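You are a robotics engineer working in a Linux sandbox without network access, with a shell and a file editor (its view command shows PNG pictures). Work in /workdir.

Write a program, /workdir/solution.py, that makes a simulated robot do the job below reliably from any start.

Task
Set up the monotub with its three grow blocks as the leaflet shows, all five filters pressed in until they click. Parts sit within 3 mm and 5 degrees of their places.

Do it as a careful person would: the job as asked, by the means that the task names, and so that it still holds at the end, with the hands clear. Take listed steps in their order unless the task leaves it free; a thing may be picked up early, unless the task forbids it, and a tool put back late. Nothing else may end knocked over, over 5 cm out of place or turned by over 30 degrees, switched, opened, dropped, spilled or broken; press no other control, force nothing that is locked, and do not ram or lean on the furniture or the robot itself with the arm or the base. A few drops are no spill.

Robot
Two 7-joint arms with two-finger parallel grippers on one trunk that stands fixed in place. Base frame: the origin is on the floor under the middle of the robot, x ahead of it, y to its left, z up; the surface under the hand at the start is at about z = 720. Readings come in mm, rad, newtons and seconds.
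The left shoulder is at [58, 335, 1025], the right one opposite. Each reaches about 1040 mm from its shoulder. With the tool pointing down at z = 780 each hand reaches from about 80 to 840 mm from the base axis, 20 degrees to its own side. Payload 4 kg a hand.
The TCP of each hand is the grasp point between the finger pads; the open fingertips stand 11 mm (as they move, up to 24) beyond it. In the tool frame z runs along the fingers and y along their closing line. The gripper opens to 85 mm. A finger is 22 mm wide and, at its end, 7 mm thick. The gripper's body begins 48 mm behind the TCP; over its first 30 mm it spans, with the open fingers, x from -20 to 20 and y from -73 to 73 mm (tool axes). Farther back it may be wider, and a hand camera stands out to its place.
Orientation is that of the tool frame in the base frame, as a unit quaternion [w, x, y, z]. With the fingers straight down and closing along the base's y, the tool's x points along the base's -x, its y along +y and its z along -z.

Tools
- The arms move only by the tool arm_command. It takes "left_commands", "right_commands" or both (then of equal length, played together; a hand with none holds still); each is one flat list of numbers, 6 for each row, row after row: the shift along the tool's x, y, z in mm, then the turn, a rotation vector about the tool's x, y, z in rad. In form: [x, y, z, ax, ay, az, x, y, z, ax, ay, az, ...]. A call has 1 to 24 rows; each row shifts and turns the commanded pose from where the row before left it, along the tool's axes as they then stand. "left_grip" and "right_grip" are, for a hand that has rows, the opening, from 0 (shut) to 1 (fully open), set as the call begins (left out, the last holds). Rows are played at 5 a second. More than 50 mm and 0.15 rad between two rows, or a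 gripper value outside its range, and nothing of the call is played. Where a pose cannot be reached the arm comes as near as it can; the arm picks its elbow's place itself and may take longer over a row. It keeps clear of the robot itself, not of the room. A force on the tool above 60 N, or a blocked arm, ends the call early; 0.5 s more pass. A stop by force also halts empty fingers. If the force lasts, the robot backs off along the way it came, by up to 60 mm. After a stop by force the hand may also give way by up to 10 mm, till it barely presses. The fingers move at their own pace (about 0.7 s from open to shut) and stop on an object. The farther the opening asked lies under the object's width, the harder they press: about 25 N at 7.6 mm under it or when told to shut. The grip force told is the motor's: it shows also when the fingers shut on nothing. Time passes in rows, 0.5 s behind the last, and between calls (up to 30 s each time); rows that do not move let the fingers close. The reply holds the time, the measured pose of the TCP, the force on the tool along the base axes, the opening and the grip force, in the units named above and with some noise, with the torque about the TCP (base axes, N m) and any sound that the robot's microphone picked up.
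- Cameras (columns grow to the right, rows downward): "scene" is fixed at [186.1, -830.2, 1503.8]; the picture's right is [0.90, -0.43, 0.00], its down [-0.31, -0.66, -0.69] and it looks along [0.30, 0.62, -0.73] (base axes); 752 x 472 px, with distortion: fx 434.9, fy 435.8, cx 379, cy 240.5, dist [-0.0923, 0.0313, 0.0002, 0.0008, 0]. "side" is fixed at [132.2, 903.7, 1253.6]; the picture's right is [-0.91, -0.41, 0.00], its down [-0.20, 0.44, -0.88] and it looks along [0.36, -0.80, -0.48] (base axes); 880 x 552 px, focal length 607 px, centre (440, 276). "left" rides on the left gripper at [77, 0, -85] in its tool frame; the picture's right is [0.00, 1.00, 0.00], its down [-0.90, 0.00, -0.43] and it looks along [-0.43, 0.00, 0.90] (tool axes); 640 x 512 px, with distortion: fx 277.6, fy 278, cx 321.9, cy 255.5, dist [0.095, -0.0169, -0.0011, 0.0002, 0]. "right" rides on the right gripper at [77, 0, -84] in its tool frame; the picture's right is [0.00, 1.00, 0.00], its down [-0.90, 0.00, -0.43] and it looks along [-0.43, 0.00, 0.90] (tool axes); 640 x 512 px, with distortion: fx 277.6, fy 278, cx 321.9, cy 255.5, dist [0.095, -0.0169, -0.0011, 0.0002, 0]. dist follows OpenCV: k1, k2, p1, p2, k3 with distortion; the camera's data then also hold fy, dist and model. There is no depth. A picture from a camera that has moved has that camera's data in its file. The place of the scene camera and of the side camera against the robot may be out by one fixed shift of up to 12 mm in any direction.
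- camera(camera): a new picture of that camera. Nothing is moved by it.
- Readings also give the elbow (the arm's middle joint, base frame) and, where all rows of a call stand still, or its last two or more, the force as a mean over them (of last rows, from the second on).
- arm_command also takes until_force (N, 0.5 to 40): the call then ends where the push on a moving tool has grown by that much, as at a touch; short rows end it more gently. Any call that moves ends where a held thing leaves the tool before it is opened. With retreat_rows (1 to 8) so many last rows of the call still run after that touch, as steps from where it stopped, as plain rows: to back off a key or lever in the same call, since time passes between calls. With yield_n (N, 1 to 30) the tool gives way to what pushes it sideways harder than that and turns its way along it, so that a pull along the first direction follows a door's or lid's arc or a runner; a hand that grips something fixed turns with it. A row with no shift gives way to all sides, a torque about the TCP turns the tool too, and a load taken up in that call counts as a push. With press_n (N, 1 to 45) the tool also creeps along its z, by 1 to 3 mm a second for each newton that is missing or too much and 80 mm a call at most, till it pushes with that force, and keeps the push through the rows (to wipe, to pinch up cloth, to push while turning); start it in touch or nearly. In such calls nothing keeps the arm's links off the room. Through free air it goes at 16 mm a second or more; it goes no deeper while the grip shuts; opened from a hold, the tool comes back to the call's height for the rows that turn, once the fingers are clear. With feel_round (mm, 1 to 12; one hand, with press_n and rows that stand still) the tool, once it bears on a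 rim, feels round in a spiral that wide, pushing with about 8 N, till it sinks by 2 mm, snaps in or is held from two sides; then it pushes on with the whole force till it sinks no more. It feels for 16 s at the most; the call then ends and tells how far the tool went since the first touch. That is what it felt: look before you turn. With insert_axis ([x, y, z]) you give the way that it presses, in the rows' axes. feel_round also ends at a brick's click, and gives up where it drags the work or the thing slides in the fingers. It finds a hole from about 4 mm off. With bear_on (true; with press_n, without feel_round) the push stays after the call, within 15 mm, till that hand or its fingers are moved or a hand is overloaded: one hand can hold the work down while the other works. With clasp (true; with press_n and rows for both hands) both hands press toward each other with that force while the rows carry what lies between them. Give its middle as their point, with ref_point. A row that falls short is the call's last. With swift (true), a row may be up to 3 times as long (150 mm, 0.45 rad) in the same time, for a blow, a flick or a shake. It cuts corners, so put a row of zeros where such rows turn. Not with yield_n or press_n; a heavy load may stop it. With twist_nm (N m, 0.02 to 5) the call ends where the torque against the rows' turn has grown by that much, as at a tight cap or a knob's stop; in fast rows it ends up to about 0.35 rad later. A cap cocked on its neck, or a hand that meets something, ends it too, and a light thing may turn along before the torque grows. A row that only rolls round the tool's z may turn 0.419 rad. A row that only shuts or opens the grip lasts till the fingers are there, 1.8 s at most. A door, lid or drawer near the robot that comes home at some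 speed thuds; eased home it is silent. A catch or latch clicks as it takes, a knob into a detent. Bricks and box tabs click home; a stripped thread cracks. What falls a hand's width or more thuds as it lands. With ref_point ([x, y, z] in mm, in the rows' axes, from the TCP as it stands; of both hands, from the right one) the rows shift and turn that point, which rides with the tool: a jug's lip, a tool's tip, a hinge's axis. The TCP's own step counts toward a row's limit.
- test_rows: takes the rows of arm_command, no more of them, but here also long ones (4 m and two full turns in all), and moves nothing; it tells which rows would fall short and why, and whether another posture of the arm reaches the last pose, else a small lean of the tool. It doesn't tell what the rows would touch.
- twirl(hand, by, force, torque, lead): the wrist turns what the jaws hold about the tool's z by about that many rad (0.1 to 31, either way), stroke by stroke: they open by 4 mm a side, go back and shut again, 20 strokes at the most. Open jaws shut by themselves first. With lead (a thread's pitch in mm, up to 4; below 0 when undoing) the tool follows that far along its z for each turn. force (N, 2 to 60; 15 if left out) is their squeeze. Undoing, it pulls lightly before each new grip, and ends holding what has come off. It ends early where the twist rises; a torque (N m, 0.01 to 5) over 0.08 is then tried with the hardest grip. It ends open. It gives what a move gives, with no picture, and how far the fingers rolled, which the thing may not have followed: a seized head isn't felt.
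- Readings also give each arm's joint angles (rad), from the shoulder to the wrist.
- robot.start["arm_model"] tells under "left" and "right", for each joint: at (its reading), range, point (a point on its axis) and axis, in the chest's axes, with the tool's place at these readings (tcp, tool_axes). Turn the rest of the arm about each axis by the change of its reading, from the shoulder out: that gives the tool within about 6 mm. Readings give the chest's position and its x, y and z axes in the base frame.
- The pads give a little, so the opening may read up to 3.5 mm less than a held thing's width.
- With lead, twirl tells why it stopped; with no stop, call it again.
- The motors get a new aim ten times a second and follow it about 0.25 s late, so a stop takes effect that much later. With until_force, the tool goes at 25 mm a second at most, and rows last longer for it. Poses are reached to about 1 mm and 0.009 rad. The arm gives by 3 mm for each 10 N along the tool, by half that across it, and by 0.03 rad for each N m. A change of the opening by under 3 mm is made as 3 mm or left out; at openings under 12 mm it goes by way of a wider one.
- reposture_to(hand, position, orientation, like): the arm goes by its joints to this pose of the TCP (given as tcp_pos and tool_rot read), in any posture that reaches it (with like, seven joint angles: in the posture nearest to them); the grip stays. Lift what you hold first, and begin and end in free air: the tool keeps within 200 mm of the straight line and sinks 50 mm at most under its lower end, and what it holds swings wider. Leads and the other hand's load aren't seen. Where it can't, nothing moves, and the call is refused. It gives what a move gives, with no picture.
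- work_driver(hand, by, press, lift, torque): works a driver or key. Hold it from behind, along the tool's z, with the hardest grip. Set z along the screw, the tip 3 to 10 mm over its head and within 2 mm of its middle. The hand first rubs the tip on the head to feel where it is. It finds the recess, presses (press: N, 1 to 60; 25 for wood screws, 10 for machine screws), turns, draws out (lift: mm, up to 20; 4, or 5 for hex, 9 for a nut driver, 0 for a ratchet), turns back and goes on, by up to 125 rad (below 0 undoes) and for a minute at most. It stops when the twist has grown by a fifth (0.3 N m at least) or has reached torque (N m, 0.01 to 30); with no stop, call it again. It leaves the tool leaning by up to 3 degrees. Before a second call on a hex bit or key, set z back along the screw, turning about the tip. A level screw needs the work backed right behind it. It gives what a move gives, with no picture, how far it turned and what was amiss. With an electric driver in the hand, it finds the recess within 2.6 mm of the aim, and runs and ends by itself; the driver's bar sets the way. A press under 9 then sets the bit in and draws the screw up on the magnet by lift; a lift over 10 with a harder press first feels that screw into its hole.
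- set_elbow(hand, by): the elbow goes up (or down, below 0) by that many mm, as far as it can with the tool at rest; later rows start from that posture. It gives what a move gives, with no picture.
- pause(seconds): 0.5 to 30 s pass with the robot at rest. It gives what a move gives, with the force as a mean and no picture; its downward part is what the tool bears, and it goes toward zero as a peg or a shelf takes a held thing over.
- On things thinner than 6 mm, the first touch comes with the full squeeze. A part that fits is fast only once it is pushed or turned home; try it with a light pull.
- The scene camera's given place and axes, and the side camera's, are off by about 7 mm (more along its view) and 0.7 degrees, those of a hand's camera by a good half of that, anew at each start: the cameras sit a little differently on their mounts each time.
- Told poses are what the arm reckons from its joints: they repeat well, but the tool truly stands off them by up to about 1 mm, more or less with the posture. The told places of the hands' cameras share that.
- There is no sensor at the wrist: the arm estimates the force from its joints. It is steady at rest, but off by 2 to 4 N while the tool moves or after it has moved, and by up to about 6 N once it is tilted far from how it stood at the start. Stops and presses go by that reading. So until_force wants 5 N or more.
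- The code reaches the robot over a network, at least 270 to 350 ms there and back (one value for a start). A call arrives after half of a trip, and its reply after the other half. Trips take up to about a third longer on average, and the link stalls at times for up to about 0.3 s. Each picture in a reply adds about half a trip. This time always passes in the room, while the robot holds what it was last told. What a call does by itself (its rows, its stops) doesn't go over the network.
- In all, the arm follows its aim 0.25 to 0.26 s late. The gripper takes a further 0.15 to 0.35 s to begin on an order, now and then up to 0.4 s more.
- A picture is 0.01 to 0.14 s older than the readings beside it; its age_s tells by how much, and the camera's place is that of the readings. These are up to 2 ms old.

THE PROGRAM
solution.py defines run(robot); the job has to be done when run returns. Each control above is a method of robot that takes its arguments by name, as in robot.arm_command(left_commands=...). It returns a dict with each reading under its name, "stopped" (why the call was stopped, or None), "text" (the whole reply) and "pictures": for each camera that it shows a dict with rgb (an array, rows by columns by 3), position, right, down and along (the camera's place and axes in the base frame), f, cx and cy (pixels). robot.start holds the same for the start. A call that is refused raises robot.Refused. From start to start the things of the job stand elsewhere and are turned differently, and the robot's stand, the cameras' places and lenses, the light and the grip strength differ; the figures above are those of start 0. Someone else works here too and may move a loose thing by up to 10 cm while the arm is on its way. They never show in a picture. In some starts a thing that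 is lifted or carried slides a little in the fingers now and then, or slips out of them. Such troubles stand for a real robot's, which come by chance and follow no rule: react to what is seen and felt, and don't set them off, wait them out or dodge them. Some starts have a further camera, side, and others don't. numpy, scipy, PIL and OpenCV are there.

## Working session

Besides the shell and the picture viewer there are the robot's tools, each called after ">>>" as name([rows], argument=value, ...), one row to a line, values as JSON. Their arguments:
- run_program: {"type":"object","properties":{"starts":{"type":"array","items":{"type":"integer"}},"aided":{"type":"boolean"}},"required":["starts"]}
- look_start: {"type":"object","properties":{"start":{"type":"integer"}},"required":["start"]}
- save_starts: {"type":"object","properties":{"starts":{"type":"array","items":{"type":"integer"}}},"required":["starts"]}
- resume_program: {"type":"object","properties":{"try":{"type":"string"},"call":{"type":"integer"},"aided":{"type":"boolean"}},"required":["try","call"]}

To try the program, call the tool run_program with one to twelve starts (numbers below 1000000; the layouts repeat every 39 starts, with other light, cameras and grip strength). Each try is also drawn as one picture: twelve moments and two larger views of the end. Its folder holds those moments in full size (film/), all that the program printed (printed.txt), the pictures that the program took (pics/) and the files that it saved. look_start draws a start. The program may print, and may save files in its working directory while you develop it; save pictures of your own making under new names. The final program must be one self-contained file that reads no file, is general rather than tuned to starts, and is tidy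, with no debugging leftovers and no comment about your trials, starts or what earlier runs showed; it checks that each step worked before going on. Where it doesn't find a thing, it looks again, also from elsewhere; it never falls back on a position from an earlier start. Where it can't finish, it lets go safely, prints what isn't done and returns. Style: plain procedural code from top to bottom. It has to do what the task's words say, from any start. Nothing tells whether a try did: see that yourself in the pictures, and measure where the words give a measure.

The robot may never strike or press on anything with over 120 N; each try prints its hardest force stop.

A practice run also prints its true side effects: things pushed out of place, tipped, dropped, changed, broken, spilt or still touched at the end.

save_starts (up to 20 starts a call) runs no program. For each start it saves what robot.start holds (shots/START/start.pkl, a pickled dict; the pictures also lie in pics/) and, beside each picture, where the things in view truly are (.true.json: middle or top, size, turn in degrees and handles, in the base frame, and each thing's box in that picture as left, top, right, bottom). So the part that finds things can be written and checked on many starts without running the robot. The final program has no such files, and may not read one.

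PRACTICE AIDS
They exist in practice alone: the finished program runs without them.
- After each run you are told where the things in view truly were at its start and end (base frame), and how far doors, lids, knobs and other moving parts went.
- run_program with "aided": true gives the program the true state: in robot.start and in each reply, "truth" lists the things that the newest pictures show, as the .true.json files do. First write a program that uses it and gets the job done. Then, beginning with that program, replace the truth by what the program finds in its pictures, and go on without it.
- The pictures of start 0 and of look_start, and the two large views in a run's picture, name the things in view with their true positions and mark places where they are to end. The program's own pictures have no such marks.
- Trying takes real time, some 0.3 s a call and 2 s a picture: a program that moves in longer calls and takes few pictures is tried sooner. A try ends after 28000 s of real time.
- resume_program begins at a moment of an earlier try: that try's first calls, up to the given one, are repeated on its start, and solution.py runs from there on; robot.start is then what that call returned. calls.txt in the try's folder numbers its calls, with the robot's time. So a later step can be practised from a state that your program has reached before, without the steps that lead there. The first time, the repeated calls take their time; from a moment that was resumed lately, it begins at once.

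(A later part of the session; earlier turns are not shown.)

```bash
cd /workdir && ls -la . tmp runs start0 start0/pics && cat lib0.py && cat devlog.py && cat dv.py
```

```text
.:
total 84
drwxr-xr-x  8 agent agent 4096 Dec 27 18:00 .
drwxr-xr-x 22 root  root  4096 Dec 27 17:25 ..
-rw-r--r--  1 agent agent 1980 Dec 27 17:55 ba.py
-rw-r--r--  1 agent agent 1286 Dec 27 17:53 devlog.py
-rw-r--r--  1 agent agent 3017 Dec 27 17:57 dv.py
-rw-r--r--  1 agent agent 2792 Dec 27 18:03 lib0.py
-rw-r--r--  1 agent agent 1736 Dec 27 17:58 m1.py
-rw-r--r--  1 agent agent  941 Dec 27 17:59 m2.py
-rw-r--r--  1 agent agent 2136 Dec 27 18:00 m3.py
-rw-r--r--  1 agent agent 2688 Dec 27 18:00 m4.py
-rw-r--r--  1 agent agent 9297 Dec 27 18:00 meas.py
drwxr-xr-x  2 agent agent 4096 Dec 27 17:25 pics
drwxr-xr-x  7 agent agent 4096 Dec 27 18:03 runs
drwxr-xr-x 41 agent agent 4096 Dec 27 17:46 shots
-rw-r--r--  1 agent agent 5566 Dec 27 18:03 solution.py
drwxr-xr-x  2 agent agent 4096 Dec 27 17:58 src
drwxr-xr-x  3 agent agent 4096 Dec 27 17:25 start0
drwxr-xr-x  2 agent agent 4096 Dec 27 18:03 tmp

runs:
total 28
drwxr-xr-x 7 agent agent 4096 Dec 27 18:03 .
drwxr-xr-x 8 agent agent 4096 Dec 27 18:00 ..
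drwxr-xr-x 4 agent agent 4096 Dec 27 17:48 003_start0
drwxr-xr-x 4 agent agent 4096 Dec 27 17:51 004_start0
drwxr-xr-x 4 agent agent 4096 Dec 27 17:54 005_start0
drwxr-xr-x 4 agent agent 4096 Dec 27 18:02 006_start0
drwxr-xr-x 4 agent agent 4096 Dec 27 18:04 007_start0

start0:
total 12
drwxr-xr-x 3 agent agent 4096 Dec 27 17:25 .
drwxr-xr-x 8 agent agent 4096 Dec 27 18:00 ..
drwxr-xr-x 2 agent agent 4096 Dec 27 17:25 pics

start0/pics:
total 2160
drwxr-xr-x 2 agent agent   4096 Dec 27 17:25 .
drwxr-xr-x 3 agent agent   4096 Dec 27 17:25 ..
-rw-r--r-- 1 agent agent    271 Jan  1  1970 000_left.json
-rw-r--r-- 1 agent agent 484522 Jan  1  1970 000_left.png
-rw-r--r-- 1 agent agent    270 Jan  1  1970 000_right.json
-rw-r--r-- 1 agent agent 409703 Jan  1  1970 000_right.png
-rw-r--r-- 1 agent agent    275 Jan  1  1970 000_scene.json
-rw-r--r-- 1 agent agent 571716 Jan  1  1970 000_scene.png
-rw-r--r-- 1 agent agent    196 Jan  1  1970 000_side.json
-rw-r--r-- 1 agent agent 710483 Jan  1  1970 000_side.png

tmp:
total 36776
drwxr-xr-x 2 agent agent    4096 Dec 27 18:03 .
drwxr-xr-x 8 agent agent    4096 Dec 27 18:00 ..
-rw-r--r-- 1 agent agent 2992282 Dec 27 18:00 a.png
-rw-r--r-- 1 agent agent 1352281 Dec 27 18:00 b.png
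-rw-r--r-- 1 agent agent 2150930 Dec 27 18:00 c.png
-rw-r--r-- 1 agent agent     571 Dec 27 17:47 e1.py
-rw-r--r-- 1 agent agent    1534 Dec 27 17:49 e2.py
-rw-r--r-- 1 agent agent    1427 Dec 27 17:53 e3.py
-rw-r--r-- 1 agent agent    2147 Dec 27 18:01 e4.py
-rw-r--r-- 1 agent agent    1488 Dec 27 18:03 e5.py
-rw-r--r-- 1 agent agent  620127 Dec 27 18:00 f1.png
-rw-r--r-- 1 agent agent  246222 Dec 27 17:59 f11.png
-rw-r--r-- 1 agent agent  414319 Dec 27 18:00 f2.png
-rw-r--r-- 1 agent agent  354156 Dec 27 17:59 f22.png
-rw-r--r-- 1 agent agent  326691 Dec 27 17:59 f26.png
-rw-r--r-- 1 agent agent  393287 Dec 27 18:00 f3.png
-rw-r--r-- 1 agent agent  449738 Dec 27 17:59 f30.png
-rw-r--r-- 1 agent agent  572743 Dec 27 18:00 f4.png
-rw-r--r-- 1 agent agent 1248063 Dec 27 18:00 f5.png
-rw-r--r-- 1 agent agent     620 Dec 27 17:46 lay.py
-rw-r--r-- 1 agent agent 1531650 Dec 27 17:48 leaf0.png
-rw-r--r-- 1 agent agent 1673798 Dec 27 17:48 leaf1.png
-rw-r--r-- 1 agent agent 1731781 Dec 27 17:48 leaf2.png
-rw-r--r-- 1 agent agent 1823725 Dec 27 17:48 leaf3.png
-rw-r--r-- 1 agent agent 1787810 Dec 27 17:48 leaf4.png
-rw-r--r-- 1 agent agent 1595233 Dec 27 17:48 leaf5.png
-rw-r--r-- 1 agent agent 1582642 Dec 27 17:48 leaf6.png
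-rw-r--r-- 1 agent agent 1548092 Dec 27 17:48 leaf7.png
-rw-r--r-- 1 agent agent     460 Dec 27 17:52 mount.py
-rw-r--r-- 1 agent agent     739 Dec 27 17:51 sheet.py
-rw-r--r-- 1 agent agent 4376110 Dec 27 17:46 sheet0.png
-rw-r--r-- 1 agent agent 4324628 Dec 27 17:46 sheet1.png
-rw-r--r-- 1 agent agent 4473425 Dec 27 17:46 sheet2.png
import numpy as np, cv2, pickle
from scipy.spatial.transform import Rotation as Rot
np.set_printoptions(precision=3,suppress=True,linewidth=200)
def q2R(q):
    return Rot.from_quat([q[1],q[2],q[3],q[0]]).as_matrix()
DOWN=np.diag([-1.,1,-1])
def Rz(a): return Rot.from_euler('z',a,degrees=True).as_matrix()
def Ry(a): return Rot.from_euler('y',a,degrees=True).as_matrix()
def Rx(a): return Rot.from_euler('x',a,degrees=True).as_matrix()
def ori(o):  # yaw, pitch (camera raised), roll
    return Rz(o[0])@Ry(o[1])@Rx(o[2])@DOWN
S={}
LOG=open('log.txt','w',buffering=1)
def say(*a): print(*a,file=LOG)
def init(robot):
    S['r']=robot; S['last']=robot.start
    for h in ('left','right'):
        p,R=pose(h); e=Rot.from_matrix(R@DOWN.T).as_euler('ZYX',degrees=True)
        if h=='left' and e[0]<-30: e[0]+=360
        if h=='right' and e[0]>30: e[0]-=360
        S[h]=[p,R,e]
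def pose(h):
    l=S['last']; return np.array(l[h+'_tcp_pos'],float), q2R(l[h+'_tool_rot'])
def rows_for(h,ways,step=45,turn=0.14):
    p0,R0,o0=S[h]; rows=[]
    for p1,o1 in ways:
        p1=np.array(p1,float); o1=np.array(o1,float)
        n=max(1,int(np.ceil(max(np.linalg.norm(p1-p0)/step,np.radians(np.linalg.norm(o1-o0))*1.03/turn))))
        for i in range(1,n+1):
            R=ori(o0+(o1-o0)*i/n)
            rows.append(list(R0.T@(p1-p0)/n)+list(Rot.from_matrix(R0.T@R).as_rotvec()))
            R0=R
        p0,o0=p1,o1
    return rows,[p0,R0,o0]
def go(h,*ways,step=45,turn=0.14,grip=None,still=0,quiet=False,**kw):
    rows,end=rows_for(h,ways,step,turn)
    rows+=[[0]*6]*still
    if grip is not None: kw[h+'_grip']=grip
    for i in range(0,len(rows),24):
        r=S['r'].arm_command(**{h+'_commands':[float(v) for row in rows[i:i+24] for v in row]},**kw)
        S['last']=r
        if r['stopped']:
            break
    p1,R1=pose(h)
    if not quiet:
        extra=[l for l in r['text'].split('\n') if l.split(':')[0] not in ('t','chest position','chest axes') and not l.startswith(('left_','right_','left j','right j'))]
        print(h[0],'to',np.round(end[0],1),'err',np.round(p1-end[0],1),'F',r[h+'_contact_force'],'w',r[h+'_grip_width'],r[h+'_grip_force'],'t',r['t'],[e[:26]+'~'+e[26:][:50] if e.startswith('stopped') else e for e in extra] or '',file=LOG)
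    S[h]=end if not r['stopped'] else [p1,R1,end[2]]
    return r
def by(h,d,**kw):
    return go(h,(S[h][0]+d,S[h][2]),**kw)
def grip(h,g,**kw):
    return by(h,np.zeros(3),grip=g,**kw)
def cam(h):
    return S['r'].camera(camera=h)
def pause(s):
    r=S['r'].pause(seconds=s); S['last']=r; return r
def eye(target,dist,o):
    R=ori(o)
    return np.array(target)-dist*(R@np.array([-.43,0,.9026]))-R@np.array([77,0,-85.]),o
def truth(name,r=None):
    T=(r or S['r'].start)['truth']
    return [t for t in T if t['name']==name]


# ---- development logging (not part of the final program) ----
_run = run
def run(robot):
    import pickle, traceback, time
    log = []
    def strip(r):
        d = {k: v for k, v in r.items() if k != 'pictures'}
        d['pictures'] = {c: {a: b for a, b in p.items() if a != 'rgb'} for c, p in r.get('pictures', {}).items()}
        return d
    class W:
        Refused = robot.Refused
        start = robot.start
        def __getattr__(self, name):
            f = getattr(robot, name)
            def g(**kw):
                try:
                    r = f(**kw)
                except robot.Refused as e:
                    log.append((name, kw, {'refused': str(e), 'pictures': {}}))
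                    raise
                log.append((name, kw, strip(r)))
                if r.get('truth'): globals()['TRUTH'] = r['truth']
                globals()['NCALL'] = len(log) - 1
                return r
            return g
    log.append(('start', {}, strip(robot.start)))
    globals()['TRUTH'] = robot.start.get('truth')
    globals()['NCALL'] = 0
    try:
        _run(W())
    except Exception:
        print(traceback.format_exc())
    finally:
        print('cpu', round(time.process_time(), 1), 'calls', len(log) - 1)
        pickle.dump(log, open('log.pkl', 'wb'))
import numpy as np, cv2, pickle, glob, json
from scipy.spatial.transform import Rotation as Rot
np.set_printoptions(precision=3,suppress=True,linewidth=200)
def q2R(q): return Rot.from_quat([q[1],q[2],q[3],q[0]]).as_matrix()
def load_run(d):
    """list of dicts: picture with rgb, hand, latest reading, call number"""
    log=pickle.load(open(d+'/log.pkl','rb'))
    files={c:sorted(glob.glob(f'{d}/pics/*_{c}.png')) for c in ('left','right','scene','side')}
    idx={c:0 for c in files}; out=[]; last=None
    for n,(name,kw,r) in enumerate(log):
        if 't' in r: last=r
        for c,p in r['pictures'].items():
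            if idx[c]>=len(files[c]): continue
            f=files[c][idx[c]]; idx[c]+=1
            p=dict(p); p.update(file=f,hand=c,reading=last,call=n,truth=r.get('truth'))
            out.append(p)
    return out,log
def load_json(f):
    p=json.load(open(f.replace('.png','.json')))
    p={k:(np.array(v) if isinstance(v,list) else v) for k,v in p.items()}
    p['file']=f; p['hand']=f.split('_')[-1][:-4]
    return p
def rgb(p):
    if 'rgb' not in p: p['rgb']=cv2.imread(p['file'])[:,:,::-1].copy()
    return p['rgb']
CAL0={'right':np.array([0.367,-2.178,8.203,0.197,-0.416,0.443]),'left':np.array([-0.24,5.138,5.64,-0.394,-0.34,-0.545])}
def campose(p,cal=None):
    x=(cal or CAL0)[p['hand']]
    u,_,v=np.linalg.svd(np.array([p['right'],p['down'],p['along']]).T); R=u@v
    return p['position']+R@x[:3], R@Rot.from_rotvec(x[3:6]/100).as_matrix()
def proj(p,P,cal=None):
    c,R=campose(p,cal); Q=(np.asarray(P,float)-c)@R
    x,y=Q[...,0]/Q[...,2],Q[...,1]/Q[...,2]; k1,k2,p1,p2,k3=p['dist']; r=x*x+y*y; g=1+r*(k1+r*(k2+r*k3))
    return np.stack([p['f']*(x*g+2*p1*x*y+p2*(r+2*x*x))+p['cx'],p['fy']*(y*g+p1*(r+2*y*y)+2*p2*x*y)+p['cy']],-1)
def rect(p,o,ex,ey,hx,hy,res,gain=1,tick=10):
    xs=np.arange(-hx,hx+1e-6,res); ys=np.arange(hy,-hy-1e-6,-res)
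    P=np.array(o,float)+xs[None,:,None]*np.array(ex)+ys[:,None,None]*np.array(ey)
    uv=proj(p,P).astype(np.float32)
    im=cv2.remap(rgb(p),uv[...,0],uv[...,1],cv2.INTER_CUBIC)[:,:,::-1]
    im=np.clip(im*float(gain),0,255).astype(np.uint8).copy()
    for x in range(-int(hx//tick)*tick,int(hx)+1,tick):
        for y in range(-int(hy//tick)*tick,int(hy)+1,tick):
            cv2.circle(im,(int((x+hx)/res),int((hy-y)/res)),2 if x*y==0 else 1,(0,0,255),-1)
        if x%(2*tick)==0: cv2.putText(im,str(x),(int((x+hx)/res)-10,12),0,0.35,(0,255,255),1)
    for y in range(-int(hy//tick)*tick,int(hy)+1,tick):
        if y%(2*tick)==0: cv2.putText(im,str(y),(0,int((hy-y)/res)+4),0,0.35,(0,255,255),1)
    return im
def axes(yaw):
    a=np.radians(yaw); return np.array([np.cos(a),np.sin(a),0]),np.array([-np.sin(a),np.cos(a),0])
def tile(ims,out,cols):
    H=max(i.shape[0] for i in ims);W=max(i.shape[1] for i in ims)
    ims=[cv2.copyMakeBorder(i,0,H-i.shape[0],0,W-i.shape[1],0) for i in ims]
    while len(ims)%cols: ims.append(ims[0]*0)
    cv2.imwrite(out,np.vstack([np.hstack(ims[i:i+cols]) for i in range(0,len(ims),cols)]))
```

```bash
cd /workdir && cat meas.py && cat solution.py | tail -80 && cat tmp/e4.py
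```

```text
from dv import *
import sys
def frame(p=(0,0,0),R=np.eye(3)):
    T=np.eye(4);T[:3,:3]=R;T[:3,3]=p;return T
def rz(a): return Rot.from_euler('z',a,degrees=True).as_matrix()
def ry(a): return Rot.from_euler('y',a,degrees=True).as_matrix()
def rx(a): return Rot.from_euler('x',a,degrees=True).as_matrix()
def rnd(n=48):
    a=np.arange(n)*2*np.pi/n; return np.zeros((n,2)),np.c_[np.cos(a),np.sin(a)]
def rec(hx,hy,nx,ny,skip=0.):
    xs=((np.arange(nx)+.5)/nx*2-1)*(hx-skip); ys=((np.arange(ny)+.5)/ny*2-1)*(hy-skip)
    b=[(x,s*hy,0,s) for s in(1,-1) for x in xs]+[(s*hx,y,s,0) for s in(1,-1) for y in ys]
    b=np.array(b,float); return b[:,:2],b[:,2:]
def octa(h,n=4):
    B=[];N=[]
    for k in range(8):
        a=k*np.pi/4; nn=np.array([np.cos(a),np.sin(a)]); t=np.array([-nn[1],nn[0]])
        for s in (np.arange(n)+.5)/n*2-1: B.append(nn*h+t*s*h*0.36);N.append(nn)
    return np.array(B),np.array(N)
def loop(o,d,z,a,b=None):
    # a,b: face normals as (radial, z)
    B,N=o; n=len(B); up=np.array([0,0,1.]); N3=np.c_[N,np.zeros(n)]
    f=lambda q: N3*0 if q is None else N3*q[0]+up*q[1]
    return np.stack([np.c_[B+d*N,np.full(n,z)],np.c_[-N[:,1],N[:,0],np.zeros(n)],f(a),f(b)],1)
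def flank(r,z0,z1,n=48,m=4,ph=0,c=None):
    E=[]
    for k in range(n):
        a=(k+ph)*2*np.pi/n; d=np.pi/n
        cc=(0,0) if c is None else (c[0]*np.sign(np.cos(a)),c[1]*np.sign(np.sin(a)))
        for s in (np.arange(m)+.5)/m:
            E.append([[cc[0]+r*np.cos(a),cc[1]+r*np.sin(a),z0+s*(z1-z0)],[0,0,1],[np.cos(a-d),np.sin(a-d),0],[np.cos(a+d),np.sin(a+d),0]])
    return np.array(E,float)
def mv(E,T):
    E=E@T[:3,:3].T; E[:,0]+=T[:3,3]; return E
U,Dn,O,I=(0,1),(0,-1),(1,0),(-1,0)
def cyl(r,z0,z1,n=24): return ('c',r,z0,z1)
def solid_box(lo,hi,T=np.eye(4)):
    A=np.r_[np.eye(3),-np.eye(3)]; b=np.r_[hi,-np.array(lo,float)]; A=A@T[:3,:3].T; return A,b+A@T[:3,3]
def solid_cyl(r,z0,z1,T=np.eye(4),n=16):
    a=np.arange(n)*2*np.pi/n; A=np.r_[np.c_[np.cos(a),np.sin(a),0*a],[[0,0,1],[0,0,-1]]]; b=np.r_[np.full(n,r*(np.cos(np.pi/n) if n>8 else 1)),z1,-z0]
    A=A@T[:3,:3].T; return A,b+A@T[:3,3]
def blocked(P,c,solids,eps=0.3):
    out=np.zeros(len(P),bool); d=c-P
    for A,b in solids:
        num=b-eps-P@A.T; den=d@A.T
        with np.errstate(divide='ignore',invalid='ignore'): t=num/den
        lo=np.where(den<0,t,0).max(1); hi=np.where(den>0,t,1).min(1)
        out|=np.maximum(lo,0)<np.minimum(hi,1)
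    return out
def tip(w): return 11+np.sqrt(57.15**2-(37.6-(85-w)/2)**2)-43.04
MR=np.array([[0,1,0],[-.9028,0,-.43],[-.43,0,.9028]]).T; MP=np.array([76.85,0,-84.8])
def toolpose(p):
    u,_,v=np.linalg.svd(np.array([p['right'],p['down'],p['along']]).T); R=u@v@MR.T
    return frame(p['position']-R@MP,R)
def gsolids(p):
    w=p['reading'][p['hand']+'_grip_width'] if 'reading' in p else 85; T=toolpose(p); t=tip(w); S=[]
    for s in (1,-1):
        for lo,hi in (([-14,w/2-2,t-40],[14,w/2+14,t+3]),([-16,w/2-2,t-70],[16,w/2+25,t-20]),([-22,0,-90],[22,75,t-55])):
            lo=np.array(lo);hi=np.array(hi)
            if s<0: lo[1],hi[1]=-hi[1],-lo[1]
            S.append(solid_box(lo,hi,T))
    return S
def search(p,uv,nrm,reach):
    if 'fl' not in p: p['fl']=cv2.GaussianBlur(rgb(p).astype(np.float32),(0,0),0.6)
    s=np.arange(-reach-1,reach+1.01,0.5); tan=nrm[:,::-1]*[1,-1]
    prof=0
    for k in (-1,0,1):
        q=(uv[:,None]+s[None,:,None]*nrm[:,None]+k*tan[:,None]).astype(np.float32)
        prof=prof+cv2.remap(p['fl'],q[...,0],q[...,1],cv2.INTER_CUBIC)/3
    g=np.linalg.norm(prof[:,2:]-prof[:,:-2],axis=2); s=s[1:-1]
    pk=(g[:,1:-1]>=g[:,2:])&(g[:,1:-1]>g[:,:-2])
    sc=pk*g[:,1:-1]*np.exp(-0.5*(s[1:-1]/(0.7*reach))**2); j=sc.argmax(1)+1; i=np.arange(len(j))
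    a,b,c=g[i,j-1],g[i,j],g[i,j+1]
    return s[j]+0.25*(a-c)/np.minimum(a-2*b+c,-1e-6),b*(sc.max(1)>0)
def measure(build,D,inst,cal=None,reaches=(8,6,4,3,2,2,1.5,1.5),fixed=(),freecal=False,out=None,gain=1,zoom=4,cols=4,quiet=False):
    """inst: list of (T, dofs, [pics]); T None = tool frame"""
    keys=[k for k in D if k not in fixed]; nk=len(keys); D=dict(D); inst=[list(i) for i in inst]
    cal={k:v.copy() for k,v in (cal or CAL0).items()}
    for reach in reaches:
        E0,S0=build(D); dE=[build({**D,k:D[k]+0.01})[0][:,0]-E0[:,0] for k in keys]
        n=nk+6*len(inst)+12; H=np.zeros((n,n)); y=np.zeros(n); dbg=[]; allr=[]
        extra=[(0,'f',np.zeros(6),[p for i in inst for p in i[2] if 'reading' in p and p['reading'][p['hand']+'_grip_width']>84])] if freecal else []
        for ii,T0,dofs,pics in [(k,*i) for k,i in enumerate(inst)]+extra:
            fin=isinstance(T0,str)
            if fin: T0=None
            for p in pics:
                T=toolpose(p) if T0 is None else T0
                E=mv(FING if fin else E0,T); c,Rc=campose(p,cal); v=c-E[:,0]
                ok=((E[:,2]*v).sum(1)>0)!=((E[:,3]*v).sum(1)>0)
                S=[(A@T[:3,:3].T,b+A@T[:3,:3].T@T[:3,3]) for A,b in ([] if fin else S0)]+(gsolids(p) if T0 is not None else [])
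                ok&=~blocked(E[:,0],c,S)
                Q=-v@Rc; ok&=(Q[:,2]>20)&(np.abs(Q[:,0])<1.1*Q[:,2])&(np.abs(Q[:,1])<0.9*Q[:,2])
                uv=proj(p,E[:,0],cal); ok&=(uv[:,0]>4)&(uv[:,0]<635)&(uv[:,1]>4)&(uv[:,1]<507)
                if ok.sum()<3: continue
                E=E[ok];uv=uv[ok];v=v[ok]
                t=proj(p,E[:,0]+0.1*E[:,1],cal)-uv; t/=np.linalg.norm(t,axis=1)[:,None]; nr=t[:,::-1]*[1,-1]
                m=np.cross(E[:,1],v); m/=np.linalg.norm(m,axis=1)[:,None]
                g=m*(((proj(p,E[:,0]+0.1*m,cal)-uv)*nr).sum(1)*10)[:,None]
                r,st=search(p,uv,nr,reach)
                w=np.clip(st/20,0,1)**2/(1+(r/(0.25*reach))**2)
                J=np.zeros((len(r),n))
                for k in range(0 if fin else nk): J[:,k]=((dE[k][ok]@T[:3,:3].T)*g).sum(1)*100
                J[:,nk+6*ii:nk+6*ii+6]=np.c_[g,np.cross(E[:,0]-T[:3,3],g)/100]*dofs
                if freecal:
                    o=n-12+6*(p['hand']=='left'); J[:,o:o+6]=-np.c_[g@Rc,np.cross(-v,g)@Rc/100]
                H+=J.T@(J*w[:,None]); y+=J.T@(w*r); 
                if not fin: dbg.append((p,uv,nr,r,w)); allr.append(r[st>8])
        x=np.linalg.solve(H+np.eye(n)*0.3,y)
        for k in range(nk): D[keys[k]]+=x[k]
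        for ii,I_ in enumerate(inst):
            if I_[0] is not None:
                d=x[nk+6*ii:nk+6*ii+6]; I_[0]=frame(I_[0][:3,3]+d[:3],Rot.from_rotvec(d[3:]/100).as_matrix()@I_[0][:3,:3])
        cal['right']+=x[-12:-6]; cal['left']+=x[-6:]
    sd=np.sqrt(np.diag(np.linalg.inv(H+np.eye(n)*1e-3)))*0.4
    if not quiet:
        print(' '.join(f'{k}={D[k]:.2f}({sd[i]:.2f})' for i,k in enumerate(keys)),'| med res',np.median(np.abs(np.concatenate(allr))).round(3))
        for T,_,_ in inst:
            if T is not None: print('   at',T[:3,3].round(2),Rot.from_matrix(T[:3,:3]).as_euler('ZXZ' if abs(T[2,2])<0.5 else 'ZYX',degrees=True).round(2))
        if freecal: print(cal)
    if out:
        ims=[]
        for p,uv,nr,r,w in dbg[:cols*3]:
            lo=np.maximum(uv.min(0)-12,0).astype(int); hi=np.minimum(uv.max(0)+12,[640,512]).astype(int); z=(1800/cols)/max(hi-lo)
            M=np.array([[z,0,-lo[0]*z],[0,z,-lo[1]*z]]); im=cv2.warpAffine(rgb(p)[:,:,::-1],M,tuple(((hi-lo)*z).astype(int)),flags=cv2.INTER_CUBIC)
            im=np.clip(im*float(gain),0,255).astype(np.uint8)
            for q,ww in zip(uv,w): cv2.circle(im,tuple(np.round((q-lo)*z).astype(int)),1,(0,255,0) if ww>0.3 else (0,0,255),-1)
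            ims.append(im)
        tile(ims,out,cols)
    return D,inst,cal
A=lambda *ns:[load_json(glob.glob(f'runs/004_start0/pics/{n:03d}_*t.png')[0]) for n in ns]
_B={int(p['file'].split('/')[-1][:3]):p for p in load_run('runs/005_start0')[0]}
B=lambda *ns:[_B[n] for n in ns]
XY=np.array([1,1,0,0,0,1.]); cat=np.concatenate
CAL0['right']=np.array([ 0.003, -3.401,  7.933, -0.367, -0.264,  0.281])
for p in _B.values():
    if p['hand'] in ('left','right'): p['position']=np.array(p['reading'][p['hand']+'_tcp_pos'])+toolpose(p)[:3,:3]@MP
def seg(a,b,n,N1,N2=(0,0,0)):
    a=np.array(a,float);b=np.array(b,float); t=(b-a)/np.linalg.norm(b-a)
    return np.array([[a+(b-a)*(k+.5)/n,t,N1,N2] for k in range(n)],float)

FING=[]
for s_ in (1,-1):
    yi=s_*44.11; yo=s_*49.21; X=[1,0,0]
    FING+=[seg([11,yi,-24],[11,yi,6],14,X),seg([11,yo,-24],[11,yo,6],14,X),seg([11,yi+s_,8.24],[11,yo-s_,8.24],5,X),seg([11,yi+s_,-26.24],[11,yo-s_,-26.24],5,X)]
FING=cat(FING)
CAL0['left']=np.array([-0.25 ,  4.42 ,  6.24, -0.51, -0.26 , -0.6])
def gsolids(p):
    w=p['reading'][p['hand']+'_grip_width'] if 'reading' in p else 85; T=toolpose(p); t=tip(w); S=[]
    for s in (1,-1):
        for lo,hi in (([-12,w/2-1,t-40],[12,w/2+13,t]),([-15,w/2-1,t-60],[15,w/2+33,t-39]),([-21,w/4,-90],[21,75,t-55]),([-25,0,-90],[25,40,-46])):
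            lo=np.array(lo);hi=np.array(hi)
            if s<0: lo[1],hi[1]=-hi[1],-lo[1]
            S.append(solid_box(lo,hi,T))
    return S
def lathe(prof,o=None,flanks=True):
    """closed solid of revolution, profile from the bottom axis side up, (r,z)"""
    prof=np.array(prof,float); d=np.diff(prof,axis=0); d/=np.linalg.norm(d,axis=1)[:,None]; N=np.c_[d[:,1],-d[:,0]]; E=[]
    for i in range(1,len(prof)-1):
        if d[i-1,0]*d[i,1]-d[i-1,1]*d[i,0]>0: E.append(loop(o or rnd(),prof[i,0],prof[i,1],N[i-1],N[i]))
    return cat(E)
        print(h[0],'to',np.round(end[0],1),'err',np.round(p1-end[0],1),'F',r[h+'_contact_force'],'w',r[h+'_grip_width'],r[h+'_grip_force'],'t',r['t'],[e[:26]+'~'+e[26:][:50] if e.startswith('stopped') else e for e in extra] or '',file=LOG)
    S[h]=end if not r['stopped'] else [p1,R1,end[2]]
    return r
def by(h,d,**kw):
    return go(h,(S[h][0]+d,S[h][2]),**kw)
def grip(h,g,**kw):
    return by(h,np.zeros(3),grip=g,**kw)
def cam(h):
    return S['r'].camera(camera=h)
def pause(s):
    r=S['r'].pause(seconds=s); S['last']=r; return r
def eye(target,dist,o):
    R=ori(o)
    return np.array(target)-dist*(R@np.array([-.43,0,.9026]))-R@np.array([77,0,-85.]),o
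def truth(name,r=None):
    T=(r or S['r'].start)['truth']
    return [t for t in T if t['name']==name]
def tip(w): return 11+0.93*(np.sqrt(57.15**2-(37.6-(85-w)/2)**2)-43.04)
def now(*names):
    r=cam('scene'); say('   ',[(x['name'][:9],x['centre'],x['yaw'],x['tilt']) for x in r['truth'] if x['name'] in names]); return r
def run(robot):
    init(robot)
    h='left'
    def fetch(x,y,a):
        o=np.array([a+180,0,0.]); u=np.array([np.cos(np.radians(a)),np.sin(np.radians(a)),0])
        P=np.array([x,y,724+tip(37)])+u*9.3
        go(h,(P+[0,0,150],o),(P+[0,0,40],o),grip=0.62,quiet=True)
        go(h,(P,o),until_force=8); grip(h,0.3); by(h,[0,0,150],still=2); cam(h)
    fetch(409.6,236.7,93.8)
    o=np.array([270,0,0.]); z=812+724+tip(37)-738.5
    # stem tip is 24.3 ahead of the TCP; grommet face at 154.5
    Y=4+154.5+24.3
    go(h,([449+45,Y+30,z+40],o),([449+45,Y+4,z],o),still=2); cam(h)
    for k in range(10): by(h,[0,-1.5,0],still=1)
    cam(h); now('monotub')
    by(h,[0,12,0]); r=now('monotub'); c=truth('monotub',r)[0]['centre']
    g='right'; go(g,([c[0],c[1]-143.5,900],[-180,0,0]),grip=0.3); by(g,[0,0,-52],until_force=8); grip(g,0); cam(g)
    r=now('monotub'); c=truth('monotub',r)[0]['centre']; Y=c[1]+154.5+24.3
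    go(h,([c[0]+45,Y+2,z],o),still=2); cam(h)
    for k in range(16):
        r=by(h,[0,-1.5,0],still=1); say('        holder',r['right_tcp_pos'],r['right_contact_force'],r['left_torque'])
        if abs(r['left_contact_force'][1])>35: break
    cam(h); by(h,[0,3,0]); grip(h,0.6); by(h,[0,0,70]); cam(h); cam('side'); now('monotub','vent filter')


# ---- development logging (not part of the final program) ----
_run = run
def run(robot):
    import pickle, traceback, time
    log = []
    def strip(r):
        d = {k: v for k, v in r.items() if k != 'pictures'}
        d['pictures'] = {c: {a: b for a, b in p.items() if a != 'rgb'} for c, p in r.get('pictures', {}).items()}
        return d
    class W:
        Refused = robot.Refused
        start = robot.start
        def __getattr__(self, name):
            f = getattr(robot, name)
            def g(**kw):
                try:
                    r = f(**kw)
                except robot.Refused as e:
                    log.append((name, kw, {'refused': str(e), 'pictures': {}}))
                    raise
                log.append((name, kw, strip(r)))
                if r.get('truth'): globals()['TRUTH'] = r['truth']
                globals()['NCALL'] = len(log) - 1
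                return r
            return g
    log.append(('start', {}, strip(robot.start)))
    globals()['TRUTH'] = robot.start.get('truth')
    globals()['NCALL'] = 0
    try:
        _run(W())
    except Exception:
        print(traceback.format_exc())
    finally:
        print('cpu', round(time.process_time(), 1), 'calls', len(log) - 1)
        pickle.dump(log, open('log.pkl', 'wb'))
def tip(w): return 11+0.93*(np.sqrt(57.15**2-(37.6-(85-w)/2)**2)-43.04)
def tub_now():
    r=cam('scene'); t=truth('monotub',r)[0]; print('   tub',t['centre'],t['yaw'], [(x['name'][:6],x['centre'],x['yaw'],x['tilt']) for x in r['truth'] if x['name'] in ('drain grid','grow block')]); return np.array(t['centre'][:2]+[0.]),t['yaw']
def run(robot):
    init(robot)
    h='left'
    o=np.array([148,12,0.]); ax=ori(o)[:,2]
    fin=np.array([756,162.5,742+1])-41.3*np.array([np.cos(np.radians(58)),np.sin(np.radians(58)),0])
    P=fin-ax*tip(6)
    go(h,(P+[0,0,150],o),(P+[0,0,30],o),grip=0.35)
    go(h,(P,o),until_force=8)
    grip(h,0); pause(1); print(S['last']['left_contact_force'],S['last']['left_torque'])
    go(h,(P+[0,0,130],o),step=25,still=3); cam(h); pause(1); print(S['last']['left_contact_force'],S['last']['left_torque'])
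    go(h,([450,-41,920],[180,12,0]),still=2)
    c,yaw=tub_now(); o=np.array([yaw+270,12,0.]); R=ori(o); ax=R[:,2]
    P=c+[0,0,746]+41.3*R[:,1]-ax*tip(6)
    go(h,(P+[0,0,140],o),still=2); cam(h)
    go(h,(P+[0,0,20],o),until_force=8); cam(h)
    go(h,(P-[0,0,6],o),until_force=8)
    grip(h,0.35); by(h,[0,0,130]); cam(h); tub_now()
    for (bx,by_,byaw),k,roll in (((448,364,179),1,0),((573,477.4,215.3),-1,7),((412,497,256),0,0)):
        o=np.array([byaw,8,0.]); ax=ori(o)[:,2]
        P=np.array([bx,by_,758])-ax*tip(55)
        go(h,(P+[0,0,130],o),(P+[0,0,35],o),grip=0.85)
        go(h,(P,o),until_force=8)
        grip(h,0.5)
        go(h,(P+[0,0,145],o),step=25,still=3); pause(1); print(S['last']['left_contact_force'],S['last']['left_torque'])
        o=np.array([yaw+270,8,0.]); R=ori(o); ax=R[:,2]
        bottom=c+[0,0,727]-k*82.5*R[:,1]
        P=bottom+[0,0,38]-ax*tip(55)
        if roll:
            Q=Rot.from_rotvec(np.radians(roll)*np.array([-1.,0,0])).as_matrix()
            P=bottom+Q@(P-bottom)+[0,0,3.4]; o=Rot.from_matrix(Q@R@DOWN.T).as_euler('ZYX',degrees=True); o[0]%=360
        go(h,(P+[0,-k*15,140],o),still=2); cam(h)
        go(h,(P+[0,-k*15,70],o),(P+[0,0,40],o),(P-[0,0,6],o),until_force=8); cam(h); cam('side')
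        grip(h,0.72); by(h,[0,-k*10,130]); cam(h); tub_now()
```

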